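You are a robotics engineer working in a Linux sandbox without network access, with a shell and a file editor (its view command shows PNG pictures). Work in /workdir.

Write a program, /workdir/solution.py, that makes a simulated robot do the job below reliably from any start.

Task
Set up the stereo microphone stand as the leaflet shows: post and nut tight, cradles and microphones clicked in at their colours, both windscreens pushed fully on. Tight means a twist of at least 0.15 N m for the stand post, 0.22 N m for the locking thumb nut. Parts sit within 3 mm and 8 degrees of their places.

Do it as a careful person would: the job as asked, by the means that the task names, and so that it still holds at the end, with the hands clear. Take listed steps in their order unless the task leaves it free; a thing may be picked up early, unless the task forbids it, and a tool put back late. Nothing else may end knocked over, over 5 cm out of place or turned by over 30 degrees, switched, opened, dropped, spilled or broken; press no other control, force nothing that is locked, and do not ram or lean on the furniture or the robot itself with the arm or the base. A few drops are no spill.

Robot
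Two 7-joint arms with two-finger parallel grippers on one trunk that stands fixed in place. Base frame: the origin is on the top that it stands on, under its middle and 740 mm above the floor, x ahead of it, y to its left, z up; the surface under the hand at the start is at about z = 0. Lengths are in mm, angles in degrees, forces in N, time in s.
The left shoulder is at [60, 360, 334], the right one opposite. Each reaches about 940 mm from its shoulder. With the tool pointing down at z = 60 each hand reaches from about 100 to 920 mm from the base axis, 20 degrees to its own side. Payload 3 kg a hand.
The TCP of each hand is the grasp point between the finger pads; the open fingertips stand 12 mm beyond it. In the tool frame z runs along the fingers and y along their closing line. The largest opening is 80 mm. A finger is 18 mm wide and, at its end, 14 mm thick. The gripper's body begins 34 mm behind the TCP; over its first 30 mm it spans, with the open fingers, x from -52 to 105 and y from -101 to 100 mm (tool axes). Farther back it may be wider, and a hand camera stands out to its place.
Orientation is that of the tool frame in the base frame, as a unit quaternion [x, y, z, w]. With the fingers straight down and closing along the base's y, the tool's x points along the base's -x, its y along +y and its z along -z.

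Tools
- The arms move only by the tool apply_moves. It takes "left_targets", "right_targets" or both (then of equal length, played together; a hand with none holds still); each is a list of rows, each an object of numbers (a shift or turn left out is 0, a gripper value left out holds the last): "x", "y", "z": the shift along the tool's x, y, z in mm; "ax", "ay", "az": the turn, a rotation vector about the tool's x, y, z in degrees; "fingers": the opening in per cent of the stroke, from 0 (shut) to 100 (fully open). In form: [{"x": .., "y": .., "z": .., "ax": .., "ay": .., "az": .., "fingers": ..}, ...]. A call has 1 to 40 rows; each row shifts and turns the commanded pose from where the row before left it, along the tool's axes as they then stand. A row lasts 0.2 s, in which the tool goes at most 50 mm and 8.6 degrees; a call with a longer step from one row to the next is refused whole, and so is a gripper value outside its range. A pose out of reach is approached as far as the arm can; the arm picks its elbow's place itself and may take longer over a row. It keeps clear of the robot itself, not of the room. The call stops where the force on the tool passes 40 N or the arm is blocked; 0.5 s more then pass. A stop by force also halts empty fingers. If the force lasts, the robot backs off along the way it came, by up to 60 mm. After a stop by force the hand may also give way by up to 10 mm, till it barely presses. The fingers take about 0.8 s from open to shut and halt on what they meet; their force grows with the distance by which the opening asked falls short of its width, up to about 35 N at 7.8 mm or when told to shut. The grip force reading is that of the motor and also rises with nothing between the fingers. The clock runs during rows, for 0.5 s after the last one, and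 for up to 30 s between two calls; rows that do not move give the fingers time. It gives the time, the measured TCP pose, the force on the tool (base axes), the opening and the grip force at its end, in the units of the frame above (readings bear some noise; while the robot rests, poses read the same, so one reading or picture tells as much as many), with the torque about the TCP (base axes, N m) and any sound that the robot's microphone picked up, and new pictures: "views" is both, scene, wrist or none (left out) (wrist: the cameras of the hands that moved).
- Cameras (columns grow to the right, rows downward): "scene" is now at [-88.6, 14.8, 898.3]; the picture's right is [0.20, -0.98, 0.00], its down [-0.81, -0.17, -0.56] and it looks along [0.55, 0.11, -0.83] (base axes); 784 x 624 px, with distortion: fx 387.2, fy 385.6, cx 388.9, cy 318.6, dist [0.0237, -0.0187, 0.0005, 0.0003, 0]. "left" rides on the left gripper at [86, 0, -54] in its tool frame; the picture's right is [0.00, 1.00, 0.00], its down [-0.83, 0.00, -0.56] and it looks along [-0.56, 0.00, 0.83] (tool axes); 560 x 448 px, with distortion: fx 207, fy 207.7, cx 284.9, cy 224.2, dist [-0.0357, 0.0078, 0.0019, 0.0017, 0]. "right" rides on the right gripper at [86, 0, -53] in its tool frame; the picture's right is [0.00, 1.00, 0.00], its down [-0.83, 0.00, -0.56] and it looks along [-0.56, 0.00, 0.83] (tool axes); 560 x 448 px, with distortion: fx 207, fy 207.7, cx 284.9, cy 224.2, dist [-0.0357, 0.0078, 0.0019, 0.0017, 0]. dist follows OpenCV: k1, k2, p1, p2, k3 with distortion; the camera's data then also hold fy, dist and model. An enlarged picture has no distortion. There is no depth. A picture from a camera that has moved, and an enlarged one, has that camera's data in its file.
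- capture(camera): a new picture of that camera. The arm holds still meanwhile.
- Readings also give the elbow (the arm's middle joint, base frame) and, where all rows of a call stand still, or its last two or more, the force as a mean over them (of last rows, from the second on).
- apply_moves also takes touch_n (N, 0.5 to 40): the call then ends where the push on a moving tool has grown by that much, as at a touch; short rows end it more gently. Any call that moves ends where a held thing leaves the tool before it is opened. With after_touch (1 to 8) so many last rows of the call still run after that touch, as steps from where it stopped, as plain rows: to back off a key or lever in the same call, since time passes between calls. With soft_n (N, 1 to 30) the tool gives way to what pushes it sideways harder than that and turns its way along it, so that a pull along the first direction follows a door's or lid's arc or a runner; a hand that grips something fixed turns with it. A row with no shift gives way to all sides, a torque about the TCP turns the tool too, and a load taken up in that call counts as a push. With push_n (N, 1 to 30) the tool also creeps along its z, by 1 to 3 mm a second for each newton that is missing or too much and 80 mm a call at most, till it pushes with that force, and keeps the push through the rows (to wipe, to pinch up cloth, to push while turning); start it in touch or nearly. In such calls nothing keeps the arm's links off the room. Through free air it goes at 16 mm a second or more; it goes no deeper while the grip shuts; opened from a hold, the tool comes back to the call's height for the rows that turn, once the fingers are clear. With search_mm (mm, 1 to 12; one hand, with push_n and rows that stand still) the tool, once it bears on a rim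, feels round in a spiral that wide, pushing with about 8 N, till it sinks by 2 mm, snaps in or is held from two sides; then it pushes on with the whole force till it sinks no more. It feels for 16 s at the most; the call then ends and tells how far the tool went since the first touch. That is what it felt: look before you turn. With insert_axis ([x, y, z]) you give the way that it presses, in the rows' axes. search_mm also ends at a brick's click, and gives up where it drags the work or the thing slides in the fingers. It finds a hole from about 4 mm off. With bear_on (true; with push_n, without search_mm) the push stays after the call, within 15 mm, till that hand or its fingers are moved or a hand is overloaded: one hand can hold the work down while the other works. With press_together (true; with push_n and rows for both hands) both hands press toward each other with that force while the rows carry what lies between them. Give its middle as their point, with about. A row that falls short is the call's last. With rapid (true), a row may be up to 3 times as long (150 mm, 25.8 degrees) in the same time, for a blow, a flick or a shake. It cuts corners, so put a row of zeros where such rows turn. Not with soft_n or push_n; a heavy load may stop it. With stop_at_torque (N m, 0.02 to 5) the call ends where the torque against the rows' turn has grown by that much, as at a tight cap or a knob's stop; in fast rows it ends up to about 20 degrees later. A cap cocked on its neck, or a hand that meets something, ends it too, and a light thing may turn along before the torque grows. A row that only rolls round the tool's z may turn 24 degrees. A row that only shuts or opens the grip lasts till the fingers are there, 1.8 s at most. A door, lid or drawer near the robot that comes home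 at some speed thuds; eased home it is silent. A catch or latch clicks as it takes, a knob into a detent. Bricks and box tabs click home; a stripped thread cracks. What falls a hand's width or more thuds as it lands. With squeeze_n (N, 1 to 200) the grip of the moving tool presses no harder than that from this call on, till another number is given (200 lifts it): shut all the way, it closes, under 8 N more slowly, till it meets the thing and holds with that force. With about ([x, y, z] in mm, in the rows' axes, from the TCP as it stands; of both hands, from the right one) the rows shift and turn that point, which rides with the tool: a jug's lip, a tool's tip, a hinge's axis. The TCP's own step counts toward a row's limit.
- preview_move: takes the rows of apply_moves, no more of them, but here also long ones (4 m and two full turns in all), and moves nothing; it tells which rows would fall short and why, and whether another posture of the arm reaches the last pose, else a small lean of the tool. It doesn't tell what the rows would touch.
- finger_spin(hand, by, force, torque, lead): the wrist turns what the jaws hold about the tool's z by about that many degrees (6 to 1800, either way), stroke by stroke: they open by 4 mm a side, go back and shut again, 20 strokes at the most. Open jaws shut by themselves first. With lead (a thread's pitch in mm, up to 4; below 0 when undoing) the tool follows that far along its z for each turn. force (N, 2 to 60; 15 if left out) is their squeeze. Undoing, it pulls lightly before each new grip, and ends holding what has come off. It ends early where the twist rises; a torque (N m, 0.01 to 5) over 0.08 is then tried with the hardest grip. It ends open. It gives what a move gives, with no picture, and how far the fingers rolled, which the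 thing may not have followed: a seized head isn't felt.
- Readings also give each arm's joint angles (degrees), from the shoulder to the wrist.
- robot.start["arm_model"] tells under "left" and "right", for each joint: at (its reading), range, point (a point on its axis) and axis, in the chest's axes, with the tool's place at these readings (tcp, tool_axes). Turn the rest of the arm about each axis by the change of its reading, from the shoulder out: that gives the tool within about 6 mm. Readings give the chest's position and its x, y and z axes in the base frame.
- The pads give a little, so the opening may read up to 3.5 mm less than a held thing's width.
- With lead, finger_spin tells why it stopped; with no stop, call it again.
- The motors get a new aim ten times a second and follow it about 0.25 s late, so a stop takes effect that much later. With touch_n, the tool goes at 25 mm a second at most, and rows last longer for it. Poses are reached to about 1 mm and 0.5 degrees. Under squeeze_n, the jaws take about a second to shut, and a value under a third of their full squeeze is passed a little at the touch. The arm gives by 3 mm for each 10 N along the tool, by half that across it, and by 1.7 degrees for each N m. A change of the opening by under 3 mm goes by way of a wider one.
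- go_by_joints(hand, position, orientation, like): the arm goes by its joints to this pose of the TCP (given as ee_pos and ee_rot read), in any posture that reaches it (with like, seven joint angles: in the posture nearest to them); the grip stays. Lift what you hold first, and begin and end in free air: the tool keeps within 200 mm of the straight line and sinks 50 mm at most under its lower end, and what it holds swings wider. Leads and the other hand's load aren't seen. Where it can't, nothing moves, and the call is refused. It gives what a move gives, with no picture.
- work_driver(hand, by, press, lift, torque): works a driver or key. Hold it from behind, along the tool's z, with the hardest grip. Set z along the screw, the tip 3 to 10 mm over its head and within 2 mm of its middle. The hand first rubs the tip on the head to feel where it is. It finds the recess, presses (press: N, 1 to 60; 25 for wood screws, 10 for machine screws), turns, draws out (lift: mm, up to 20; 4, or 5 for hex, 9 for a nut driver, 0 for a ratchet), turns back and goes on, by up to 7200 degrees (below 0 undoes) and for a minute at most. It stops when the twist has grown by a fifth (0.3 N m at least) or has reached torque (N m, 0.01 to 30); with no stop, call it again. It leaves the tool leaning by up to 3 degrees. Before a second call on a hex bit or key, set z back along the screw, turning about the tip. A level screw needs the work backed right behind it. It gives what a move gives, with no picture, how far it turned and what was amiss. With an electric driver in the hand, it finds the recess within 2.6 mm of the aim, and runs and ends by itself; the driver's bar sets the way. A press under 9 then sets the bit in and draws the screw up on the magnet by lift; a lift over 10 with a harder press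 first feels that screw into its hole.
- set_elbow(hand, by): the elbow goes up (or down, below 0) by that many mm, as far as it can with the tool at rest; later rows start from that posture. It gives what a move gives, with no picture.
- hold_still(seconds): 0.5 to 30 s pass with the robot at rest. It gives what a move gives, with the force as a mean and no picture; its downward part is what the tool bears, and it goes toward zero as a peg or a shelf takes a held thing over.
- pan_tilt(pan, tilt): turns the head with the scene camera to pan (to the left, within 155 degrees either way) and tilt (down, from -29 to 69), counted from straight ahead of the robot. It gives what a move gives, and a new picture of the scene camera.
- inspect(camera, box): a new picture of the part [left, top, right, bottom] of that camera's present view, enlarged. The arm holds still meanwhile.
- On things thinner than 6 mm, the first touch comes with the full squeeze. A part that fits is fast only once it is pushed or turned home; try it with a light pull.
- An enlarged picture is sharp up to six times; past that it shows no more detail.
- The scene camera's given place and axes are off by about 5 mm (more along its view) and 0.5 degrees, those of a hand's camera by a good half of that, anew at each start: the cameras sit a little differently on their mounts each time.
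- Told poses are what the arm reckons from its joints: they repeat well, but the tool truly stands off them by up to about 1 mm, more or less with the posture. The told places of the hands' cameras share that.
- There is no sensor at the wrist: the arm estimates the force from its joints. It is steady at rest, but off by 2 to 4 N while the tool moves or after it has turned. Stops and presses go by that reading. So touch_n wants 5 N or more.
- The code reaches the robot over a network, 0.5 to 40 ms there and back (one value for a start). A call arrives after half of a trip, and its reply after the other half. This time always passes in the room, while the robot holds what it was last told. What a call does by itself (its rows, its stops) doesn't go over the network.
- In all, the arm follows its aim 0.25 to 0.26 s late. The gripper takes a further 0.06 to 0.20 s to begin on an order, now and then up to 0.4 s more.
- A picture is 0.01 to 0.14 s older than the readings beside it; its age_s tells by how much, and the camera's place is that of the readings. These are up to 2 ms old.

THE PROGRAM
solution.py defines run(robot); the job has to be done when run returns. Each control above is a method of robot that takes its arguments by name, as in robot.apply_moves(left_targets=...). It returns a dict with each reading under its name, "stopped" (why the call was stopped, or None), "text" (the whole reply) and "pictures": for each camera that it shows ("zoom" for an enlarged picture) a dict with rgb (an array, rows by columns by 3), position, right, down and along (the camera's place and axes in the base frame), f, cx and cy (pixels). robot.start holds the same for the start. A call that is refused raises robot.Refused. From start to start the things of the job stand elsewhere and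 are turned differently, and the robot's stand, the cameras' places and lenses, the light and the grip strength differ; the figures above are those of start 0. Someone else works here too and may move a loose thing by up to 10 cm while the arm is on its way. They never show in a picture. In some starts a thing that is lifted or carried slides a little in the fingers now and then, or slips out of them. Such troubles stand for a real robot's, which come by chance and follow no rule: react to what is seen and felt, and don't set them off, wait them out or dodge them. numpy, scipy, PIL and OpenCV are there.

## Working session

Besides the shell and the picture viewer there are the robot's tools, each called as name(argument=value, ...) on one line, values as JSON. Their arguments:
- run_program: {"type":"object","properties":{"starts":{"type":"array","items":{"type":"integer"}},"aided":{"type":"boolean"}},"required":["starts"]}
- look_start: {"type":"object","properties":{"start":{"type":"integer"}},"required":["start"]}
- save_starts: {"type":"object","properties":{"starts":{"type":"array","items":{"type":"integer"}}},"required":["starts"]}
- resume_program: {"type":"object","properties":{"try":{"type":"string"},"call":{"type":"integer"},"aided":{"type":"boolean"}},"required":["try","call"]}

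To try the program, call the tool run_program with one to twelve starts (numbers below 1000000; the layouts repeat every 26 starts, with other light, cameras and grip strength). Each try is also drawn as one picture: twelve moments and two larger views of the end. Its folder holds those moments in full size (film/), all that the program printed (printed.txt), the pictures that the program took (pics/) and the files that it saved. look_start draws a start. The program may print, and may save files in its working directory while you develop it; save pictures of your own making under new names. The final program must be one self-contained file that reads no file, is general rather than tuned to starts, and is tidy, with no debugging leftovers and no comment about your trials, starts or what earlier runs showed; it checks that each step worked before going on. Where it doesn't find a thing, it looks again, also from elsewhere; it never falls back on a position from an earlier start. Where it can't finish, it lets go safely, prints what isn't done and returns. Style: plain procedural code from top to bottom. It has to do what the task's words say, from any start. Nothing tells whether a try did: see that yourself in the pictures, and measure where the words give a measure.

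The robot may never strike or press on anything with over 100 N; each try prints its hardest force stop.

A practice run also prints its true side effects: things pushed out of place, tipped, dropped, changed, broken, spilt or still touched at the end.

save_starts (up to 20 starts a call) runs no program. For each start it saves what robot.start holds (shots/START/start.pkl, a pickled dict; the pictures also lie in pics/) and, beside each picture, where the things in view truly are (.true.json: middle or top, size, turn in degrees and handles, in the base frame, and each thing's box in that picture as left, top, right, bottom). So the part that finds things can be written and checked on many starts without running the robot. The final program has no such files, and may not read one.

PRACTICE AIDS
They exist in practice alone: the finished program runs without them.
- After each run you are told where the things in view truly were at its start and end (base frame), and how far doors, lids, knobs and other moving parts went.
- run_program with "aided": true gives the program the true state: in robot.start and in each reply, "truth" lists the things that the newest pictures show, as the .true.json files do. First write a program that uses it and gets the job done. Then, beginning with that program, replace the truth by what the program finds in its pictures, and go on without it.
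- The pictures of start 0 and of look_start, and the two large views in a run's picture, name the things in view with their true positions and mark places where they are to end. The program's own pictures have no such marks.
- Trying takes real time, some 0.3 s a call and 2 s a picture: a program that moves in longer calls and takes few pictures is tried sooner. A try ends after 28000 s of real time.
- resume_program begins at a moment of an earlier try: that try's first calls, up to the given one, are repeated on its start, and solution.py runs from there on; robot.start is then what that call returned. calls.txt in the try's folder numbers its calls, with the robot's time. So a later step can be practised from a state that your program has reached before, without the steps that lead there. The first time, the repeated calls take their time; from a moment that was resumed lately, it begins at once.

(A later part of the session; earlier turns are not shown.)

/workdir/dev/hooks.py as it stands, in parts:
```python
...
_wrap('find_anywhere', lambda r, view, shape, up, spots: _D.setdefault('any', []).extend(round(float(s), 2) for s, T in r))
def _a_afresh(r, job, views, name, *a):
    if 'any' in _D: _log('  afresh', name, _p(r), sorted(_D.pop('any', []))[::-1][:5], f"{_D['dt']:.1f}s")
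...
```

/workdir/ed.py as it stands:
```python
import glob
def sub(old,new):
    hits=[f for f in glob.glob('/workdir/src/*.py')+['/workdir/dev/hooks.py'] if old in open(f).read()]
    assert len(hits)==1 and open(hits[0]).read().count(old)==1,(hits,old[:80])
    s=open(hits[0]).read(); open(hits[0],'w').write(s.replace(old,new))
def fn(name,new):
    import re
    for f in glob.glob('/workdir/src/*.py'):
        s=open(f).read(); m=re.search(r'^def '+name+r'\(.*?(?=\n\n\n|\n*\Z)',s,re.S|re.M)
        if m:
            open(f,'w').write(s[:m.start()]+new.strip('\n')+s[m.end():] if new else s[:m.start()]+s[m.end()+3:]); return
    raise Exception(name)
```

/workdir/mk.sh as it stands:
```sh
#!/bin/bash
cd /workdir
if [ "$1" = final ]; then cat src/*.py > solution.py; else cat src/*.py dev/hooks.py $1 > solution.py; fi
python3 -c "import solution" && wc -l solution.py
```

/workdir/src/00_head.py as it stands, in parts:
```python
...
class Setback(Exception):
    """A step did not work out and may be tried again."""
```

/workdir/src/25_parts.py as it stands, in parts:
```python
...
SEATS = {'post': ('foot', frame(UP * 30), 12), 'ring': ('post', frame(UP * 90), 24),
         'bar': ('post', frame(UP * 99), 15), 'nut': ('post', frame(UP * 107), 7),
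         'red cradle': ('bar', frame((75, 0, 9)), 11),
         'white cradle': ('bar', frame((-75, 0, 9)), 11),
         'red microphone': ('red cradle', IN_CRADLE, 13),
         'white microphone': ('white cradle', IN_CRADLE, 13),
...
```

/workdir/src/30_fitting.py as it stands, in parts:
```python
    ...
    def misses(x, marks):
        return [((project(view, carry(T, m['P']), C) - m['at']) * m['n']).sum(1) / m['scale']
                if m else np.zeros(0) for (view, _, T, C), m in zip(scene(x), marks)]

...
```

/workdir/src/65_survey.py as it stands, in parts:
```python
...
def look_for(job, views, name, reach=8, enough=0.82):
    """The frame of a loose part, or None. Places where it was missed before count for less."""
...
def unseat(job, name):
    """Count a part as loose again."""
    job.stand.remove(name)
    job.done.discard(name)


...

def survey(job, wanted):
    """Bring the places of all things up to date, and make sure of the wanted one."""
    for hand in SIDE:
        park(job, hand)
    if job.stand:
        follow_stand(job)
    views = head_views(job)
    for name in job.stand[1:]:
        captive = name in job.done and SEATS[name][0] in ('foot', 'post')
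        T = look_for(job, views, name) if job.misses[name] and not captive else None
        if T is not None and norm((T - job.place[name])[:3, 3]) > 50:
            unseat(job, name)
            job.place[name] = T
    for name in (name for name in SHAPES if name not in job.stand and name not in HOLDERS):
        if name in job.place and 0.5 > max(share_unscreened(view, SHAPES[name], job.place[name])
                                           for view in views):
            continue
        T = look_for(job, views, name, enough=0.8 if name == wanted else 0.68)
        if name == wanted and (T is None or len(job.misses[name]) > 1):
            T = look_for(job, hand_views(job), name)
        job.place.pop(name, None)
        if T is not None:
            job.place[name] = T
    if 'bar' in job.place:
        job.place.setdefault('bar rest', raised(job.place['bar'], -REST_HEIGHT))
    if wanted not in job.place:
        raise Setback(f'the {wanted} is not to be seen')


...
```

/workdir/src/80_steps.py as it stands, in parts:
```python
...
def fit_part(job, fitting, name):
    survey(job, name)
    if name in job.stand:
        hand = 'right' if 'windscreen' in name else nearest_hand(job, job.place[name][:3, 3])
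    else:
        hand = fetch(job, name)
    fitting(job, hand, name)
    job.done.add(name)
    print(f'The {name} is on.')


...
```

```bash
cd /workdir && PYTHONPATH=/workdir python3 - <<'E'
from ed import *
sub('''    for name in job.stand[1:]:
        captive = name in job.done and SEATS[name][0] in ('foot', 'post')
        T = look_for(job, views, name) if job.misses[name] and not captive else None
        if T is not None and norm((T - job.place[name])[:3, 3]) > 50:
            unseat(job, name)
            job.place[name] = T
''','''    find_fallen(job, views)
''')
sub('''def survey(job, wanted):''','''def find_fallen(job, views):
    """Look on the bench for parts that were missed on the stand and can have come off."""
    for name in job.stand[:0:-1]:
        base = SEATS[name][0]
        captive = (name in job.done and base in ('foot', 'post')
                   or any(SEATS[other][0] == name for other in job.stand[1:]))
        if (job.misses[name] or job.misses[base]) and not captive:
            T = look_for(job, views, name)
            if T is not None and norm((T - job.place[name])[:3, 3]) > 50:
                unseat(job, name)
                job.place[name] = T


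def survey(job, wanted):''')
sub("def _a_afresh(r, job, views, name, *a):","def _a_afresh(r, job, views, name, *a, **k):")
E
./mk.sh; cp -r src bak/src_031; (timeout 500 python3 dev/mock.py 1 0.05) 2>&1 | tail -22 | cut -c1-150 | grep -v "is on"
```

```text
2054 solution.py
Setback: the fingers did not close on the part alone.
Setback: the white cradle is not seen in its place.
Setback: the white cradle is not seen in its place.
Setback: the white cradle sits 4.0 mm off its place.
Setback: the first windscreen is not seen in the fingers.
Setback: the second windscreen cannot be taken the right way round.
Setback: the red microphone is not seen in its place.
Setback: the second windscreen cannot be taken the right way round.
Setback: the second windscreen cannot be taken the right way round.
Setback: the second windscreen is not seen in the fingers.
Setback: the right arm was force.
Setback: the second windscreen cannot be taken the right way round.
Setback: the second windscreen cannot be taken the right way round.
Not done: second windscreen.
calls 1443
```

```bash
cd /workdir && PYTHONPATH=/workdir python3 - <<'E'
from ed import *
sub('''    survey(job, name)
    if name in job.stand:
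        hand = 'right' if''','''    survey(job, name)
    if SEATS[name][0] not in job.stand:
        raise Setback(f'the {SEATS[name][0]} has come off')
    if name in job.stand:
        hand = 'right' if''')
E
./mk.sh; rm -r bak/src_031; cp -r src bak/src_031; (timeout 500 python3 dev/mock.py 1 0.05) 2>&1 | tail -22 | cut -c1-150 | grep -v "is on"
```

```text
2056 solution.py
Setback: the fingers did not close on the part alone.
Setback: the white cradle is not seen in its place.
Setback: the white cradle is not seen in its place.
Setback: the white cradle has come off.
The stand is set up.
calls 792
```

run_program(starts=[85,86,87,88,89,90,91,92,93,94,95,96], aided=true)

```text
start 85: the program ran to its end; ended at 1278 s after 762 calls; force stops 0; side effects: none; picture: runs/031_start85/film.png
truly, at the start (base frame, mm): microphone stand foot middle [517.0, 67.0, 30.0], turned 86.0 degrees; damping ring middle [378.0, 164.0, 14.0], turned -91.0 degrees; stereo bar middle [406.0, 314.0, 31.0], turned 90.0 degrees; foam windscreen middle [426.0, -203.0, 32.0], turned 91.0 degrees; foam windscreen middle [425.0, -143.0, 32.0], turned 91.0 degrees; stand post middle [404.0, -76.0, 71.0], turned 90.0 degrees; locking thumb nut middle [546.0, 309.0, 17.0], turned 90.0 degrees; microphone cradle middle [488.0, 401.0, 28.0], turned -109.0 degrees; white banded microphone middle [583.0, -105.0, 24.0], turned -56.0 degrees; microphone cradle middle [529.0, 219.0, 28.0], turned 156.0 degrees; red banded microphone middle [570.0, -241.0, 23.0], turned 37.0 degrees; bar rest middle [406.0, 314.0, 15.0], turned 90.0 degrees; microphone caddy middle [494.0, -135.0, 19.0], turned 90.0 degrees; microphone project board middle [513.0, 85.0, 5.0], turned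 90.0 degrees; microphone stand leaflet middle [223.0, 61.0, 133.0], turned 90.0 degrees
truly, at the end (base frame, mm): microphone stand foot middle [517.0, 67.0, 30.0], turned 86.0 degrees; damping ring middle [516.0, 66.0, 134.0], turned 36.0 degrees; stereo bar middle [518.0, 66.0, 148.0], turned -24.0 degrees; foam windscreen middle [564.0, -15.0, 179.0], turned -24.0 degrees; foam windscreen middle [426.0, 45.0, 179.0], turned -24.0 degrees; stand post middle [517.0, 66.0, 96.0], turned 88.0 degrees; locking thumb nut middle [517.0, 66.0, 154.0], turned 106.0 degrees; microphone cradle middle [449.0, 97.0, 166.0], turned -24.0 degrees; white banded microphone middle [448.0, 95.0, 180.0], turned -24.0 degrees; microphone cradle middle [586.0, 36.0, 166.0], turned -24.0 degrees; red banded microphone middle [585.0, 34.0, 180.0], turned -24.0 degrees; green patch plug middle [371.0, -419.0, 7.0], turned -71.0 degrees; green patch plug middle [371.0, -371.0, 7.0], turned 71.0 degrees; bar rest middle [406.0, 314.0, 15.0], turned 90.0 degrees; green synthesiser lead middle [262.0, -395.0, 3.0]; microphone caddy middle [494.0, -136.0, 19.0], turned 91.0 degrees
The post is on.
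The ring is on.
The bar is on.
The nut is on.
The red cradle is on.
Setback: the white cradle slipped out of the fingers.
Setback: the left arm was stopped in row 1 (left hand): the held thing left the tool; the commanded pose is now the measured one.
The white cradle is on.
The red microphone is on.
The white microphone is on.
The first windscreen is on.
The second windscreen is on.
The stand is set up.
calls 762 clock 1278.5 real 2780 cpu 213

start 86: the program ran to its end; ended at 1099 s after 650 calls; force stops 0; side effects: none; picture: runs/031_start86/film.png
truly, at the start (base frame, mm): microphone stand foot middle [468.0, 70.0, 30.0], turned 90.0 degrees; damping ring middle [533.0, 205.0, 14.0], turned -123.0 degrees; stereo bar middle [398.0, 300.0, 31.0], turned 90.0 degrees; foam windscreen middle [414.0, -217.0, 32.0], turned 90.0 degrees; foam windscreen middle [414.0, -157.0, 32.0], turned 90.0 degrees; stand post middle [393.0, -90.0, 71.0], turned 90.0 degrees; locking thumb nut middle [585.0, 294.0, 17.0], turned 81.0 degrees; microphone cradle middle [474.0, 382.0, 28.0], turned 54.0 degrees; white banded microphone middle [599.0, -113.0, 24.0], turned -111.0 degrees; microphone cradle middle [505.0, 268.0, 28.0], turned 111.0 degrees; red banded microphone middle [565.0, -247.0, 24.0], turned -131.0 degrees; bar rest middle [398.0, 300.0, 15.0], turned 90.0 degrees; microphone caddy middle [483.0, -150.0, 19.0], turned 90.0 degrees; microphone project board middle [503.0, 70.0, 5.0], turned 90.0 degrees; microphone stand leaflet middle [224.0, 79.0, 133.0], turned 89.0 degrees
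truly, at the end (base frame, mm): microphone stand foot middle [468.0, 70.0, 30.0], turned 89.0 degrees; damping ring middle [468.0, 70.0, 134.0], turned -107.0 degrees; stereo bar middle [469.0, 69.0, 148.0], turned -30.0 degrees; foam windscreen middle [505.0, -17.0, 179.0], turned -31.0 degrees; foam windscreen middle [376.0, 59.0, 179.0], turned -31.0 degrees; stand post middle [468.0, 70.0, 96.0], turned 92.0 degrees; locking thumb nut middle [468.0, 70.0, 154.0], turned 61.0 degrees; microphone cradle middle [404.0, 107.0, 166.0], turned -31.0 degrees; white banded microphone middle [403.0, 106.0, 180.0], turned -31.0 degrees; microphone cradle middle [533.0, 31.0, 166.0], turned -30.0 degrees; red banded microphone middle [532.0, 30.0, 180.0], turned -30.0 degrees; green patch plug middle [371.0, -419.0, 7.0], turned -71.0 degrees; green patch plug middle [371.0, -371.0, 7.0], turned 71.0 degrees; bar rest middle [398.0, 300.0, 15.0], turned 90.0 degrees; green synthesiser lead middle [262.0, -395.0, 3.0]; microphone caddy middle [483.0, -150.0, 19.0], turned 90.0 degrees
The post is on.
The ring is on.
The bar is on.
Setback: the nut slipped out of the fingers.
Setback: the left arm was stopped in row 3 (left hand): the held thing left the tool; the commanded pose is now the measured one.
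The nut is on.
The red cradle is on.
The white cradle is on.
Setback: the red microphone slipped out of the fingers.
Setback: the left arm was stopped in row 1 (right hand): the held thing left the tool; the commanded pose is now the measured one.
The white microphone is on.
The red microphone is on.
The first windscreen is on.
The second windscreen is on.
Setback: the nut did not hold its twist.
The stand is set up.
calls 650 clock 1099.0 real 2423 cpu 197

start 87: the program ran to its end; ended at 1173 s after 720 calls; force stops 0; side effects: none; picture: runs/031_start87/film.png
truly, at the start (base frame, mm): microphone stand foot middle [474.0, 44.0, 30.0], turned -11.0 degrees; damping ring middle [595.0, 280.0, 14.0], turned 35.0 degrees; stereo bar middle [409.0, 247.0, 31.0], turned 89.0 degrees; foam windscreen middle [420.0, -270.0, 32.0], turned 90.0 degrees; foam windscreen middle [421.0, -210.0, 32.0], turned 90.0 degrees; stand post middle [400.0, -143.0, 71.0], turned 89.0 degrees; locking thumb nut middle [654.0, 204.0, 17.0], turned 126.0 degrees; microphone cradle middle [475.0, 272.0, 28.0], turned 56.0 degrees; white banded microphone middle [578.0, -163.0, 24.0], turned -35.0 degrees; microphone cradle middle [514.0, 205.0, 28.0], turned -104.0 degrees; red banded microphone middle [561.0, -296.0, 24.0], turned -91.0 degrees; microphone caddy middle [490.0, -204.0, 19.0], turned 89.0 degrees; green patch plug middle [371.0, -421.0, 7.0], turned 71.0 degrees; bar rest middle [409.0, 247.0, 15.0], turned 89.0 degrees; green patch plug middle [371.0, -469.0, 7.0], turned -71.0 degrees; microphone project board middle [512.0, 16.0, 5.0], turned 89.0 degrees
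truly, at the end (base frame, mm): microphone stand foot middle [475.0, 44.0, 30.0], turned -11.0 degrees; damping ring middle [476.0, 44.0, 134.0], turned -9.0 degrees; stereo bar middle [475.0, 44.0, 148.0], turned -29.0 degrees; foam windscreen middle [513.0, -41.0, 179.0], turned -29.0 degrees; foam windscreen middle [383.0, 31.0, 179.0], turned -29.0 degrees; stand post middle [475.0, 44.0, 96.0], turned 109.0 degrees; locking thumb nut middle [475.0, 44.0, 154.0], turned 74.0 degrees; microphone cradle middle [410.0, 81.0, 166.0], turned -29.0 degrees; white banded microphone middle [409.0, 79.0, 180.0], turned -29.0 degrees; microphone cradle middle [541.0, 8.0, 166.0], turned -29.0 degrees; red banded microphone middle [540.0, 6.0, 180.0], turned -29.0 degrees; green patch plug middle [371.0, -421.0, 7.0], turned 71.0 degrees; green patch plug middle [371.0, -469.0, 7.0], turned -71.0 degrees; bar rest middle [409.0, 247.0, 15.0], turned 89.0 degrees; green synthesiser lead middle [262.0, -445.0, 3.0]; microphone caddy middle [490.0, -204.0, 19.0], turned 89.0 degrees
The post is on.
The ring is on.
The bar is on.
The nut is on.
The red cradle is on.
The white cradle is on.
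The red microphone is on.
The white microphone is on.
The first windscreen is on.
The second windscreen is on.
The stand is set up.
calls 720 clock 1173.0 real 2493 cpu 158

start 88: the program ran to its end; ended at 1160 s after 696 calls; force stops 0; side effects: none; picture: runs/031_start88/film.png
truly, at the start (base frame, mm): microphone stand foot middle [471.0, 73.0, 30.0], turned 90.0 degrees; damping ring middle [576.0, 128.0, 14.0], turned 121.0 degrees; stereo bar middle [403.0, 304.0, 31.0], turned 90.0 degrees; foam windscreen middle [415.0, -213.0, 32.0], turned 90.0 degrees; foam windscreen middle [415.0, -153.0, 32.0], turned 90.0 degrees; stand post middle [395.0, -86.0, 71.0], turned 90.0 degrees; locking thumb nut middle [630.0, 258.0, 17.0], turned -114.0 degrees; microphone cradle middle [484.0, 411.0, 28.0], turned -39.0 degrees; white banded microphone middle [570.0, -105.0, 24.0], turned -50.0 degrees; microphone cradle middle [520.0, 324.0, 28.0], turned 129.0 degrees; red banded microphone middle [568.0, -268.0, 23.0], turned 16.0 degrees; bar rest middle [403.0, 304.0, 15.0], turned 90.0 degrees; microphone project board middle [506.0, 73.0, 5.0], turned 90.0 degrees; microphone caddy middle [484.0, -147.0, 19.0], turned 90.0 degrees; green patch plug middle [371.0, -371.0, 7.0], turned 71.0 degrees
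truly, at the end (base frame, mm): microphone stand foot middle [470.0, 73.0, 30.0], turned 89.0 degrees; damping ring middle [471.0, 74.0, 134.0], turned 99.0 degrees; stereo bar middle [470.0, 74.0, 148.0], turned -36.0 degrees; foam windscreen middle [498.0, -16.0, 179.0], turned -37.0 degrees; foam windscreen middle [376.0, 73.0, 179.0], turned -36.0 degrees; stand post middle [470.0, 73.0, 96.0], turned 92.0 degrees; locking thumb nut middle [470.0, 73.0, 154.0], turned -170.0 degrees; microphone cradle middle [410.0, 118.0, 166.0], turned -36.0 degrees; white banded microphone middle [409.0, 116.0, 180.0], turned -36.0 degrees; microphone cradle middle [531.0, 30.0, 166.0], turned -36.0 degrees; red banded microphone middle [530.0, 28.0, 180.0], turned -37.0 degrees; green patch plug middle [371.0, -419.0, 7.0], turned -71.0 degrees; green patch plug middle [371.0, -371.0, 7.0], turned 71.0 degrees; bar rest middle [403.0, 304.0, 15.0], turned 90.0 degrees; green synthesiser lead middle [262.0, -395.0, 3.0]; microphone caddy middle [484.0, -148.0, 19.0], turned 90.0 degrees
The post is on.
The ring is on.
The bar is on.
The nut is on.
The red cradle is on.
The white cradle is on.
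Setback: the red microphone slipped out of the fingers.
Setback: the left arm was stopped in row 1 (right hand): the held thing left the tool; the commanded pose is now the measured one.
The white microphone is on.
The red microphone is on.
The first windscreen is on.
The second windscreen is on.
The stand is set up.
calls 696 clock 1159.9 real 2396 cpu 170

start 89: the program ran to its end; ended at 1012 s after 587 calls; force stops 0; side effects: none; picture: runs/031_start89/film.png
truly, at the start (base frame, mm): microphone stand foot middle [546.0, -44.0, 30.0], turned -97.0 degrees; damping ring middle [648.0, 130.0, 14.0], turned 96.0 degrees; stereo bar middle [398.0, 200.0, 31.0], turned 90.0 degrees; foam windscreen middle [414.0, -317.0, 32.0], turned 90.0 degrees; foam windscreen middle [414.0, -257.0, 32.0], turned 90.0 degrees; stand post middle [393.0, -190.0, 71.0], turned 90.0 degrees; locking thumb nut middle [594.0, 191.0, 17.0], turned -65.0 degrees; microphone cradle middle [470.0, 224.0, 28.0], turned -40.0 degrees; white banded microphone middle [597.0, -224.0, 24.0], turned 33.0 degrees; microphone cradle middle [469.0, 73.0, 28.0], turned -110.0 degrees; red banded microphone middle [529.0, -427.0, 19.0], turned 74.0 degrees; microphone caddy middle [483.0, -250.0, 19.0], turned 90.0 degrees; bar rest middle [398.0, 200.0, 15.0], turned 90.0 degrees; microphone project board middle [503.0, -30.0, 5.0], turned 90.0 degrees; green patch plug middle [371.0, -471.0, 7.0], turned 71.0 degrees; green patch plug middle [371.0, -519.0, 7.0], turned -71.0 degrees
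truly, at the end (base frame, mm): microphone stand foot middle [546.0, -45.0, 30.0], turned -97.0 degrees; damping ring middle [547.0, -45.0, 134.0], turned 62.0 degrees; stereo bar middle [546.0, -45.0, 148.0], turned -18.0 degrees; foam windscreen middle [600.0, -121.0, 179.0], turned -18.0 degrees; foam windscreen middle [457.0, -75.0, 179.0], turned -18.0 degrees; stand post middle [546.0, -45.0, 96.0], turned 94.0 degrees; locking thumb nut middle [546.0, -45.0, 154.0], turned -118.0 degrees; microphone cradle middle [475.0, -22.0, 166.0], turned -18.0 degrees; white banded microphone middle [474.0, -23.0, 180.0], turned -18.0 degrees; microphone cradle middle [617.0, -67.0, 166.0], turned -18.0 degrees; red banded microphone middle [617.0, -69.0, 180.0], turned -18.0 degrees; green patch plug middle [371.0, -471.0, 7.0], turned 71.0 degrees; green patch plug middle [371.0, -519.0, 7.0], turned -71.0 degrees; microphone caddy middle [483.0, -251.0, 19.0], turned 90.0 degrees; green synthesiser lead middle [262.0, -495.0, 3.0]; bar rest middle [398.0, 200.0, 15.0], turned 90.0 degrees
The post is on.
The ring is on.
The bar is on.
The nut is on.
The red cradle is on.
The white cradle is on.
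The red microphone is on.
The white microphone is on.
The first windscreen is on.
The second windscreen is on.
The stand is set up.
calls 587 clock 1011.7 real 2264 cpu 162

start 90: the program ran to its end; ended at 1120 s after 665 calls; force stops 0; side effects: none; picture: runs/031_start90/film.png
truly, at the start (base frame, mm): microphone stand foot middle [522.0, 35.0, 30.0], turned 90.0 degrees; damping ring middle [525.0, 184.0, 14.0], turned 170.0 degrees; stereo bar middle [450.0, 265.0, 31.0], turned 90.0 degrees; foam windscreen middle [470.0, -252.0, 32.0], turned 91.0 degrees; foam windscreen middle [470.0, -192.0, 32.0], turned 91.0 degrees; stand post middle [448.0, -125.0, 71.0], turned 90.0 degrees; locking thumb nut middle [584.0, 147.0, 17.0], turned -179.0 degrees; microphone cradle middle [559.0, 370.0, 28.0], turned -17.0 degrees; white banded microphone middle [596.0, -188.0, 31.0], turned 90.0 degrees; microphone cradle middle [545.0, 302.0, 28.0], turned 38.0 degrees; red banded microphone middle [591.0, -360.0, 19.0], turned 72.0 degrees; microphone caddy middle [539.0, -185.0, 19.0], turned 90.0 degrees; bar rest middle [450.0, 265.0, 15.0], turned 90.0 degrees; microphone project board middle [557.0, 36.0, 5.0], turned 90.0 degrees; green patch plug middle [421.0, -421.0, 7.0], turned 71.0 degrees; green patch plug middle [421.0, -469.0, 7.0], turned -71.0 degrees
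truly, at the end (base frame, mm): microphone stand foot middle [522.0, 34.0, 30.0], turned 91.0 degrees; damping ring middle [522.0, 34.0, 134.0], turned 174.0 degrees; stereo bar middle [522.0, 33.0, 148.0], turned -26.0 degrees; foam windscreen middle [565.0, -50.0, 179.0], turned -26.0 degrees; foam windscreen middle [430.0, 17.0, 179.0], turned -27.0 degrees; stand post middle [522.0, 34.0, 96.0], turned 101.0 degrees; locking thumb nut middle [522.0, 34.0, 154.0], turned -166.0 degrees; microphone cradle middle [455.0, 67.0, 166.0], turned -27.0 degrees; white banded microphone middle [454.0, 65.0, 180.0], turned -27.0 degrees; microphone cradle middle [589.0, 0.0, 166.0], turned -26.0 degrees; red banded microphone middle [589.0, -1.0, 180.0], turned -26.0 degrees; green patch plug middle [421.0, -421.0, 7.0], turned 71.0 degrees; green patch plug middle [421.0, -469.0, 7.0], turned -71.0 degrees; green synthesiser lead middle [312.0, -445.0, 3.0]; bar rest middle [450.0, 265.0, 15.0], turned 90.0 degrees; microphone caddy middle [539.0, -185.0, 19.0], turned 91.0 degrees
The post is on.
The ring is on.
The bar is on.
The nut is on.
The red cradle is on.
The white cradle is on.
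The red microphone is on.
The white microphone is on.
The first windscreen is on.
The second windscreen is on.
The stand is set up.
calls 665 clock 1120.4 real 2500 cpu 188

start 91: the program ran to its end; ended at 1280 s after 747 calls; force stops 0; side effects: none; picture: runs/031_start91/film.png
truly, at the start (base frame, mm): microphone stand foot middle [518.0, 70.0, 30.0], turned 90.0 degrees; damping ring middle [410.0, 176.0, 14.0], turned -103.0 degrees; stereo bar middle [448.0, 300.0, 31.0], turned 90.0 degrees; foam windscreen middle [464.0, -217.0, 32.0], turned 90.0 degrees; foam windscreen middle [464.0, -157.0, 32.0], turned 90.0 degrees; stand post middle [443.0, -90.0, 71.0], turned 90.0 degrees; locking thumb nut middle [704.0, 215.0, 17.0], turned -43.0 degrees; microphone cradle middle [557.0, 290.0, 28.0], turned 76.0 degrees; white banded microphone middle [583.0, -108.0, 24.0], turned 120.0 degrees; microphone cradle middle [536.0, 211.0, 28.0], turned -112.0 degrees; red banded microphone middle [693.0, -194.0, 19.0], turned -176.0 degrees; bar rest middle [448.0, 300.0, 15.0], turned 90.0 degrees; microphone stand leaflet middle [267.0, 78.0, 133.0], turned 94.0 degrees; microphone project board middle [553.0, 70.0, 5.0], turned 90.0 degrees; microphone caddy middle [533.0, -150.0, 19.0], turned 90.0 degrees; green patch plug middle [421.0, -371.0, 7.0], turned 71.0 degrees
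truly, at the end (base frame, mm): microphone stand foot middle [518.0, 69.0, 30.0], turned 90.0 degrees; damping ring middle [518.0, 69.0, 134.0], turned 21.0 degrees; stereo bar middle [519.0, 69.0, 148.0], turned -26.0 degrees; foam windscreen middle [562.0, -14.0, 179.0], turned -26.0 degrees; foam windscreen middle [426.0, 52.0, 179.0], turned -27.0 degrees; stand post middle [518.0, 69.0, 96.0], turned 98.0 degrees; locking thumb nut middle [518.0, 69.0, 154.0], turned -79.0 degrees; microphone cradle middle [451.0, 102.0, 166.0], turned -27.0 degrees; white banded microphone middle [451.0, 100.0, 180.0], turned -27.0 degrees; microphone cradle middle [586.0, 36.0, 166.0], turned -26.0 degrees; red banded microphone middle [586.0, 35.0, 180.0], turned -26.0 degrees; green patch plug middle [421.0, -419.0, 7.0], turned -71.0 degrees; green patch plug middle [421.0, -371.0, 7.0], turned 71.0 degrees; bar rest middle [448.0, 300.0, 15.0], turned 90.0 degrees; green synthesiser lead middle [312.0, -395.0, 3.0]; microphone caddy middle [533.0, -150.0, 19.0], turned 90.0 degrees
The post is on.
The ring is on.
The bar is on.
The nut is on.
The red cradle is on.
The white cradle is on.
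The red microphone is on.
Setback: the right arm does not reach [569. 226. 330.].
The white microphone is on.
The first windscreen is on.
The second windscreen is on.
The stand is set up.
calls 747 clock 1280.2 real 2661 cpu 276

start 92: the program ran to its end; ended at 1043 s after 599 calls; force stops 0; side effects: none; picture: runs/031_start92/film.png
truly, at the start (base frame, mm): microphone stand foot middle [638.0, 70.0, 30.0], turned -147.0 degrees; damping ring middle [700.0, 225.0, 14.0], turned 110.0 degrees; stereo bar middle [448.0, 300.0, 31.0], turned 90.0 degrees; foam windscreen middle [464.0, -217.0, 32.0], turned 90.0 degrees; foam windscreen middle [464.0, -157.0, 32.0], turned 90.0 degrees; stand post middle [443.0, -90.0, 71.0], turned 90.0 degrees; locking thumb nut middle [625.0, 328.0, 17.0], turned -41.0 degrees; microphone cradle middle [551.0, 363.0, 28.0], turned 41.0 degrees; white banded microphone middle [580.0, -120.0, 24.0], turned -99.0 degrees; microphone cradle middle [551.0, 235.0, 28.0], turned -1.0 degrees; red banded microphone middle [575.0, -255.0, 23.0], turned 1.0 degrees; microphone caddy middle [533.0, -150.0, 19.0], turned 90.0 degrees; bar rest middle [448.0, 300.0, 15.0], turned 90.0 degrees; microphone project board middle [553.0, 70.0, 5.0], turned 90.0 degrees; green patch plug middle [421.0, -371.0, 7.0], turned 71.0 degrees; microphone stand leaflet middle [280.0, 46.0, 133.0], turned 90.0 degrees
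truly, at the end (base frame, mm): microphone stand foot middle [638.0, 70.0, 30.0], turned -147.0 degrees; damping ring middle [639.0, 70.0, 134.0], turned 100.0 degrees; stereo bar middle [639.0, 71.0, 148.0], turned -10.0 degrees; foam windscreen middle [556.0, 28.0, 179.0], turned -10.0 degrees; foam windscreen middle [703.0, 3.0, 179.0], turned -10.0 degrees; stand post middle [638.0, 70.0, 96.0], turned 95.0 degrees; locking thumb nut middle [638.0, 70.0, 154.0], turned -89.0 degrees; microphone cradle middle [565.0, 83.0, 166.0], turned -10.0 degrees; white banded microphone middle [565.0, 81.0, 180.0], turned -10.0 degrees; microphone cradle middle [713.0, 58.0, 166.0], turned -11.0 degrees; red banded microphone middle [713.0, 56.0, 180.0], turned -10.0 degrees; green patch plug middle [421.0, -419.0, 7.0], turned -71.0 degrees; green patch plug middle [421.0, -371.0, 7.0], turned 71.0 degrees; bar rest middle [448.0, 300.0, 15.0], turned 90.0 degrees; green synthesiser lead middle [312.0, -395.0, 3.0]; microphone caddy middle [533.0, -151.0, 19.0], turned 90.0 degrees
The post is on.
The ring is on.
The bar is on.
The nut is on.
The red cradle is on.
The white cradle is on.
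The red microphone is on.
The white microphone is on.
The first windscreen is on.
The second windscreen is on.
The stand is set up.
calls 599 clock 1042.8 real 2342 cpu 202

start 93: the program ran to its end; ended at 1257 s after 783 calls; force stops 0; side effects: none; picture: runs/031_start93/film.png
truly, at the start (base frame, mm): microphone stand foot middle [434.0, 100.0, 30.0], turned 4.0 degrees; damping ring middle [640.0, 17.0, 14.0], turned -169.0 degrees; stereo bar middle [398.0, 300.0, 31.0], turned 90.0 degrees; foam windscreen middle [414.0, -217.0, 32.0], turned 90.0 degrees; foam windscreen middle [414.0, -157.0, 32.0], turned 90.0 degrees; stand post middle [393.0, -90.0, 71.0], turned 90.0 degrees; locking thumb nut middle [536.0, 289.0, 17.0], turned -77.0 degrees; microphone cradle middle [474.0, 412.0, 28.0], turned 131.0 degrees; white banded microphone middle [529.0, -118.0, 24.0], turned -96.0 degrees; microphone cradle middle [488.0, 275.0, 28.0], turned 90.0 degrees; red banded microphone middle [521.0, -265.0, 19.0], turned -84.0 degrees; bar rest middle [398.0, 300.0, 15.0], turned 90.0 degrees; microphone caddy middle [483.0, -150.0, 19.0], turned 90.0 degrees; microphone project board middle [503.0, 70.0, 5.0], turned 90.0 degrees; microphone stand leaflet middle [214.0, 86.0, 133.0], turned 87.0 degrees
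truly, at the end (base frame, mm): microphone stand foot middle [435.0, 100.0, 30.0], turned 4.0 degrees; damping ring middle [435.0, 99.0, 134.0], turned -169.0 degrees; stereo bar middle [436.0, 99.0, 148.0], turned -30.0 degrees; foam windscreen middle [342.0, 89.0, 179.0], turned -30.0 degrees; foam windscreen middle [472.0, 13.0, 179.0], turned -30.0 degrees; stand post middle [435.0, 100.0, 96.0], turned 90.0 degrees; locking thumb nut middle [435.0, 100.0, 154.0], turned -128.0 degrees; microphone cradle middle [371.0, 137.0, 166.0], turned -31.0 degrees; white banded microphone middle [370.0, 135.0, 180.0], turned -31.0 degrees; microphone cradle middle [500.0, 62.0, 166.0], turned -30.0 degrees; red banded microphone middle [499.0, 60.0, 180.0], turned -30.0 degrees; green patch plug middle [371.0, -419.0, 7.0], turned -71.0 degrees; green patch plug middle [371.0, -371.0, 7.0], turned 71.0 degrees; bar rest middle [398.0, 300.0, 15.0], turned 90.0 degrees; green synthesiser lead middle [262.0, -395.0, 3.0]; microphone caddy middle [483.0, -150.0, 19.0], turned 90.0 degrees
The post is on.
The ring is on.
The bar is on.
The nut is on.
The red cradle is on.
The white cradle is on.
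The red microphone is on.
The white microphone is on.
The first windscreen is on.
Setback: the second windscreen does not go on.
The second windscreen is on.
The stand is set up.
calls 783 clock 1256.7 real 2670 cpu 167

start 94: the program ran to its end; ended at 1521 s after 843 calls; force stops 0; side effects: none; picture: runs/031_start94/film.png
truly, at the start (base frame, mm): microphone stand foot middle [526.0, 4.0, 30.0], turned 94.0 degrees; damping ring middle [550.0, 186.0, 14.0], turned 59.0 degrees; stereo bar middle [353.0, 216.0, 31.0], turned 91.0 degrees; foam windscreen middle [375.0, -301.0, 32.0], turned 91.0 degrees; foam windscreen middle [375.0, -241.0, 32.0], turned 91.0 degrees; stand post middle [353.0, -174.0, 71.0], turned 91.0 degrees; locking thumb nut middle [577.0, 134.0, 17.0], turned -1.0 degrees; microphone cradle middle [475.0, 333.0, 28.0], turned -64.0 degrees; white banded microphone middle [537.0, -195.0, 24.0], turned -142.0 degrees; microphone cradle middle [467.0, 171.0, 28.0], turned 53.0 degrees; red banded microphone middle [501.0, -296.0, 31.0], turned 91.0 degrees; microphone caddy middle [444.0, -233.0, 19.0], turned 91.0 degrees; green patch plug middle [321.0, -471.0, 7.0], turned 71.0 degrees; bar rest middle [353.0, 216.0, 15.0], turned 91.0 degrees; microphone project board middle [461.0, -13.0, 5.0], turned 91.0 degrees; green patch plug middle [321.0, -519.0, 7.0], turned -71.0 degrees
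truly, at the end (base frame, mm): microphone stand foot middle [525.0, 4.0, 30.0], turned 94.0 degrees; damping ring middle [525.0, 4.0, 134.0], turned 36.0 degrees; stereo bar middle [526.0, 4.0, 148.0], turned -23.0 degrees; foam windscreen middle [574.0, -77.0, 179.0], turned -22.0 degrees; foam windscreen middle [368.0, -373.0, 27.0], turned -33.0 degrees; stand post middle [525.0, 4.0, 96.0], turned 104.0 degrees; locking thumb nut middle [525.0, 4.0, 154.0], turned -2.0 degrees; microphone cradle middle [457.0, 33.0, 166.0], turned -23.0 degrees; white banded microphone middle [456.0, 31.0, 180.0], turned -23.0 degrees; microphone cradle middle [595.0, -25.0, 166.0], turned -23.0 degrees; red banded microphone middle [595.0, -27.0, 180.0], turned -22.0 degrees; green patch plug middle [321.0, -471.0, 7.0], turned 71.0 degrees; green patch plug middle [321.0, -519.0, 7.0], turned -71.0 degrees; microphone caddy middle [444.0, -233.0, 19.0], turned 91.0 degrees; bar rest middle [353.0, 216.0, 15.0], turned 91.0 degrees; green synthesiser lead middle [212.0, -495.0, 3.0]
The post is on.
The ring is on.
The bar is on.
The nut is on.
The red cradle is on.
The white cradle is on.
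The red microphone is on.
The white microphone is on.
The first windscreen is on.
Setback: the white microphone is not seen in its place.
Setback: the white microphone is not seen in its place.
Setback: the white microphone is not seen in its place.
Setback: the white microphone is not seen in its place.
Setback: the white microphone is not seen in its place.
Setback: the white microphone is not seen in its place.
Setback: the white microphone is not seen in its place.
Not done: second windscreen.
calls 843 clock 1521.0 real 3100 cpu 403

start 95: the program ran to its end; ended at 1027 s after 608 calls; force stops 0; side effects: none; picture: runs/031_start95/film.png
truly, at the start (base frame, mm): microphone stand foot middle [521.0, -3.0, 30.0], turned 155.0 degrees; damping ring middle [637.0, 169.0, 14.0], turned -83.0 degrees; stereo bar middle [404.0, 220.0, 31.0], turned 90.0 degrees; foam windscreen middle [423.0, -297.0, 32.0], turned 91.0 degrees; foam windscreen middle [423.0, -237.0, 32.0], turned 91.0 degrees; stand post middle [402.0, -170.0, 71.0], turned 90.0 degrees; locking thumb nut middle [583.0, 227.0, 17.0], turned 37.0 degrees; microphone cradle middle [499.0, 303.0, 28.0], turned -20.0 degrees; white banded microphone middle [549.0, -192.0, 24.0], turned -13.0 degrees; microphone cradle middle [514.0, 203.0, 28.0], turned 86.0 degrees; red banded microphone middle [643.0, -289.0, 19.0], turned 176.0 degrees; microphone caddy middle [492.0, -229.0, 19.0], turned 90.0 degrees; bar rest middle [404.0, 220.0, 15.0], turned 90.0 degrees; microphone project board middle [511.0, -9.0, 5.0], turned 90.0 degrees; green patch plug middle [371.0, -471.0, 7.0], turned 71.0 degrees; green patch plug middle [371.0, -519.0, 7.0], turned -71.0 degrees
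truly, at the end (base frame, mm): microphone stand foot middle [521.0, -4.0, 30.0], turned 155.0 degrees; damping ring middle [521.0, -4.0, 134.0], turned -71.0 degrees; stereo bar middle [521.0, -4.0, 148.0], turned -18.0 degrees; foam windscreen middle [575.0, -80.0, 179.0], turned -18.0 degrees; foam windscreen middle [432.0, -34.0, 179.0], turned -19.0 degrees; stand post middle [521.0, -4.0, 96.0], turned 103.0 degrees; locking thumb nut middle [521.0, -4.0, 154.0], turned -15.0 degrees; microphone cradle middle [450.0, 20.0, 166.0], turned -18.0 degrees; white banded microphone middle [449.0, 18.0, 180.0], turned -19.0 degrees; microphone cradle middle [593.0, -27.0, 166.0], turned -19.0 degrees; red banded microphone middle [592.0, -29.0, 180.0], turned -18.0 degrees; green patch plug middle [371.0, -471.0, 7.0], turned 71.0 degrees; green patch plug middle [371.0, -519.0, 7.0], turned -71.0 degrees; green synthesiser lead middle [262.0, -495.0, 3.0]; microphone caddy middle [492.0, -229.0, 19.0], turned 90.0 degrees; bar rest middle [404.0, 220.0, 15.0], turned 90.0 degrees
The post is on.
The ring is on.
The bar is on.
The nut is on.
The red cradle is on.
The white cradle is on.
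The red microphone is on.
The white microphone is on.
The first windscreen is on.
The second windscreen is on.
The stand is set up.
calls 608 clock 1026.8 real 2276 cpu 156

start 96: the program ran to its end; ended at 1029 s after 592 calls; force stops 0; side effects: none; picture: runs/031_start96/film.png
truly, at the start (base frame, mm): microphone stand foot middle [411.0, -20.0, 30.0], turned -53.0 degrees; damping ring middle [426.0, 334.0, 14.0], turned 38.0 degrees; stereo bar middle [348.0, 200.0, 31.0], turned 90.0 degrees; foam windscreen middle [364.0, -317.0, 32.0], turned 90.0 degrees; foam windscreen middle [364.0, -257.0, 32.0], turned 90.0 degrees; stand post middle [343.0, -190.0, 71.0], turned 90.0 degrees; locking thumb nut middle [552.0, 201.0, 17.0], turned -32.0 degrees; microphone cradle middle [410.0, 229.0, 28.0], turned 84.0 degrees; white banded microphone middle [433.0, -264.0, 24.0], turned 6.0 degrees; microphone cradle middle [415.0, 122.0, 28.0], turned -101.0 degrees; red banded microphone middle [496.0, -414.0, 19.0], turned -155.0 degrees; microphone caddy middle [433.0, -250.0, 19.0], turned 90.0 degrees; bar rest middle [348.0, 200.0, 15.0], turned 90.0 degrees; microphone project board middle [453.0, -30.0, 5.0], turned 90.0 degrees; green patch plug middle [321.0, -471.0, 7.0], turned 71.0 degrees; green patch plug middle [321.0, -519.0, 7.0], turned -71.0 degrees
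truly, at the end (base frame, mm): microphone stand foot middle [412.0, -20.0, 30.0], turned -54.0 degrees; damping ring middle [412.0, -20.0, 134.0], turned -34.0 degrees; stereo bar middle [413.0, -20.0, 148.0], turned -27.0 degrees; foam windscreen middle [454.0, -104.0, 179.0], turned -27.0 degrees; foam windscreen middle [321.0, -37.0, 179.0], turned -26.0 degrees; stand post middle [412.0, -20.0, 96.0], turned 108.0 degrees; locking thumb nut middle [412.0, -20.0, 154.0], turned -79.0 degrees; microphone cradle middle [346.0, 13.0, 166.0], turned -26.0 degrees; white banded microphone middle [345.0, 12.0, 180.0], turned -26.0 degrees; microphone cradle middle [480.0, -54.0, 166.0], turned -27.0 degrees; red banded microphone middle [479.0, -55.0, 180.0], turned -27.0 degrees; green patch plug middle [321.0, -471.0, 7.0], turned 71.0 degrees; green patch plug middle [321.0, -519.0, 7.0], turned -71.0 degrees; microphone caddy middle [433.0, -250.0, 19.0], turned 90.0 degrees; green synthesiser lead middle [212.0, -495.0, 3.0]; bar rest middle [348.0, 200.0, 15.0], turned 90.0 degrees
The post is on.
The ring is on.
The bar is on.
The nut is on.
Setback: the red cradle has moved.
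The white cradle is on.
The red cradle is on.
The red microphone is on.
The white microphone is on.
The first windscreen is on.
The second windscreen is on.
The stand is set up.
calls 592 clock 1028.9 real 2245 cpu 158
```

```bash
cd /workdir; grep -n "" runs/031_start94/log.txt | sed -n '/===== white micro/,$p' | grep -v "near\|plan" | cut -c1-200 | head -70
```

```text
258:[308 621s] ===== white microphone real 1671
259:[313 625s]   TRUE micr[594,-27,180]/-23/11
265:[315 631s]   afresh white microphone [ 537.9 -197.    23. ] z[-0.61  0.79  0.01] xb-52.0 [0.81, 0.2, 0.2] 4.5s
268:[326 651s]   closed 19.0 [-0.29 -0.08 -0.59 -0.1   0.03 -0.19] [1.0, 0.3, -0.3]
269:[332 659s]   close white cradle 2 0.77 [455.7  33.7 145.4] z[ 0. -0.  1.] xb-23.1 d [-0.9  0.9 -2.5 -0.   0.   0.3] 0.2s
270:[333 659s]   close white microphone 1 0.85 [430.6  43.8 218.2] z[-0.4  -0.91  0.01] xb40.9 d [-0.5  0.3  0.4 -0.   0.2  0.4] 0.2s
271:[344 671s]   feed 15 0.5 -> 0.9 [476.1  80.5 183. ] z[-0.  0. -1.] xb-112.7 [2.0, 0.1, 1.7]
272:[350 677s]   close white cradle 2 0.88 [456.3  32.1 147.5] z[ 0. -0.  1.] xb-23.3 d [ 0.6 -1.6  2.1 -0.  -0.  -0.2] 0.3s
273:[350 677s]   close white microphone 2 0.74 [455.8  32.  179.4] z[-0.4  -0.92  0.01] xb59.2 d [-0.2 -1.   0.3 -0.8  0.3 -0.2] 0.5s
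274:[350 677s]   CONFIRM white microphone [-0.6   0.51 -0.46]
275:[362 694s]   lean 8.5 [ 0.82  0.46 -1.79] [-1.9, -0.3, 11.7]
276:[369 700s]   close white microphone 2 0.77 [456.6  32.8 178.9] z[-0.4  -0.92  0.01] xb49.5 d [ 0.8  0.7 -0.3  0.4 -0.2 -0. ] 0.5s
277:[373 706s]   closed 18.9 [ 0.04  0.05  0.41  0.06 -0.03 -0.1 ] [0.8, 0.0, 2.6]
278:[381 720s]   close white cradle 2 0.83 [456.3  33.2 148. ] z[ 0. -0.  1.] xb-23.5 d [ 0.1  1.1  0.5 -0.   0.2 -0.2] 0.4s
279:[389 730s]   closed 31.7 [-0.5   0.15  0.06 -0.04 -0.02 -0.14] [0.6, -2.0, 0.6]
280:[390 733s]   ! apply_moves ['heard: pop']
281:[396 741s]   close bar 2 0.70 [525.    3.4 139.3] z[-0.  0.  1.] xb-23.7 d [-0.3  0.4  0.1 -0.  -0.  -0.1] 0.5s
282:[397 741s]   close white cradle 1 0.96 [444.8   7.3 179.8] z[-0.01  0.01  1.  ] xb156.6 d [-1.   0.6  3.7  0.1  0.6 -0.2] 0.1s
283:[404 750s]   ! apply_moves ['heard: snap']
284:[405 751s]   feed 13 -2.5 -> -0.0 [457.   33.7 174.8] z[-0.01  0.   -1.  ] xb-23.7 [-0.3, -1.0, 9.4]
285:[411 757s]   close white cradle 2 0.58 [456.3  33.4 147.8] z[-0. -0.  1.] xb-23.7 d [ 0.2  0.3 -0.4  0.1  0.  -0. ] 0.4s
286:[411 757s]   CONFIRM white cradle [-0.02 -0.18 -0.37]
287:[417 770s]   close white cradle 2 0.75 [456.1  33.5 147. ] z[-0. -0.  1.] xb-23.5 d [-0.1  0.1 -0.8 -0.   0.   0.2] 0.3s
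288:[418 770s]   close white microphone 1 0.86 [429.6  44.5 217.1] z[-0.4  -0.92 -0.01] xb-97.2 d [-0.2  0.3 -0.4 -0.  -0.3 -0.2] 0.2s
289:[427 780s]   ! apply_moves ['heard: snap']
290:[427 780s]   feed 15 0.5 -> 0.5 [468.   59.9 181.7] z[ 0.01  0.01 -1.  ] xb-113.6 [-0.5, 4.3, -0.6]
291:[433 785s]   close white cradle 2 0.87 [456.1  33.2 147.3] z[-0. -0.  1.] xb-23.6 d [-0.1 -0.3  0.2 -0.  -0.  -0.1] 0.3s
292:[433 785s]   close white microphone 2 0.75 [456.4  33.6 179.8] z[-0.4  -0.91  0.01] xb66.3 d [-0.   0.1 -0.1 -0.6  0.3 -0.3] 0.6s
293:[433 785s]   CONFIRM white microphone [ 0.07 -0.11 -1.26]
294:[433 785s] >>> The white microphone is on.
295:[433 785s] ===== first windscreen real 1912
296:[435 789s]   move_stand [525.    3.9   9. ] z[-0.  0.  1.] xb-25.8
297:[435 789s]   STAND MOVED [525.    3.9   9. ] z[-0.  0.  1.] xb-25.8
298:[438 789s]   TRUE crad[457,34,166]/-23/0 micr[456,32,180]/-24/11
302:[446 803s]   closed 34.9 [ 0.11  0.11  0.07 -0.11  0.14  0.35] [-1.0, -0.9, -0.2]
303:[452 812s]   close red microphone 2 0.85 [594.4 -25.1 179.6] z[-0.39 -0.92  0.  ] xb56.5 d [ 2.7  3.4 -0.4  0.3 -0.2  2.7] 0.5s
304:[452 812s]   move_stand [524.8   4.6   9. ] z[-0.  0.  1.] xb-23.1
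305:[453 812s]   close first windscreen 1 0.77 [563.7 -24.1 236.2] z[-0.42 -0.91  0.02] xb45.9 d [ 1.3  0.2 -0.6 -0.   0.7 -0.2] 0.1s
306:[468 834s]   lean 7 [0.22 0.16 0.44] [0.8, -0.7, 11.0]
307:[469 834s]   close first windscreen 1 0.81 [564.1 -95.6 180.6] z[-0.39 -0.92  0.  ] xb24.5 d [-0.2 -0.  -0.4  0.  -0.   0. ] 0.2s
308:[495 870s]   eased 13.1 [ 0.96 -0.41 -0.21] [-1.4, -1.8, 0.4]
309:[519 903s]   eased -1.1 [-0.08  0.03  0.39] [-2.4, -3.4, -0.9]
310:[529 917s]   close red microphone 2 0.81 [594.7 -25.4 179.8] z[-0.38 -0.92 -0.  ] xb-87.8 d [ 0.4 -0.3  0.2  0.2 -0.1  0.3] 0.5s
311:[529 917s]   close first windscreen 2 0.55 [582.6 -55.2 179.7] z[-0.38 -0.93  0.  ] xb7.0 d [ 0.9 -0.7 -0.   0.1 -0.   0.7] 0.7s
312:[529 917s]   CONFIRM first windscreen [-0.03 -0.23  0.18]
313:[529 917s] >>> The first windscreen is on.
314:[529 917s] ===== second windscreen real 2170
315:[531 921s]   move_stand [525.2   4.5   9. ] z[0. 0. 1.] xb-71.1
316:[531 921s]   STAND MOVED [525.2   4.5   9. ] z[0. 0. 1.] xb-71.1
317:[534 921s]   TRUE wind[574,-77,179]/-22/90
321:[542 932s]   closed 34.7 [ 0.22 -0.26 -0.17 -0.    0.27  0.13] [2.3, -0.2, -0.6]
322:[548 941s]   close white microphone 2 0.23 [508.6  73.3 177.6] z[-0.98 -0.2   0.01] xb11.5 d [ 6.   1.3 -2.2  0.  -0.1 -6.4] 0.5s
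323:[548 941s] >>> Setback: the white microphone is not seen in its place.
324:[559 964s]   feed 20 -1 -> -0.4 [ 367.1 -376.2   32. ] z[-0. -0. -1.] xb87.3 [1.6, -0.1, 1.6]
325:[563 971s] ===== second windscreen real 2259
326:[567 971s]   TRUE wind[367,-375,27]/-3/90
334:[567 971s]   afresh white microphone None [0.18, 0.0, 0.0] 17.1s
338:[575 999s]   closed 34.6 [-0.11 -0.01  0.1  -0.13  0.26  0.31] [-0.7, -0.5, -0.8]
339:[581 1007s]   close white microphone 2 0.15 [501.7  75.  180. ] z[-0.95 -0.3   0.01] xb17.6 d [-0.  -0.2  0.2  0.  -0.  -0.5] 0.5s
340:[581 1007s] >>> Setback: the white microphone is not seen in its place.
341:[592 1024s]   feed 20 -1 -> 1.3 [ 365.8 -375.4   31.7] z[ 0.  0. -1.] xb-152.7 [1.0, -0.6, 4.1]
342:[597 1032s] ===== second windscreen real 2347
343:[601 1032s]   TRUE wind[370,-375,27]/-62/90
351:[601 1032s]   afresh white microphone None [0.23, 0.0, 0.0] 16.3s
380:[601 1032s]   afresh second windscreen None [0.63, 0.52, 0.43, 0.43, 0.43] 11.1s
393:[625 1086s]   afresh second windscreen [ 389.8 -364.8   28.4] z[-0.89 -0.46  0.01] xb62.0 [0.77, 0.46, 0.4, 0.38, 0.38] 2.0s
396:[635 1099s]   closed 34.6 [ 0.15 -0.31  0.27  0.13  0.01 -0.  ] [1.7, -0.6, 1.9]
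397:[641 1107s]   close white microphone 2 0.14 [501.3  75.6 180.4] z[-0.95 -0.31  0.01] xb18.2 d [-0.3  0.1  0.5  0.  -0.1  0.1] 0.4s
398:[641 1107s] >>> Setback: the white microphone is not seen in its place.
399:[652 1124s]   feed 20 -1 -> 0.1 [ 365.7 -375.8   31.5] z[ 0.  0. -1.] xb-152.7 [1.6, -0.6, 2.3]
```

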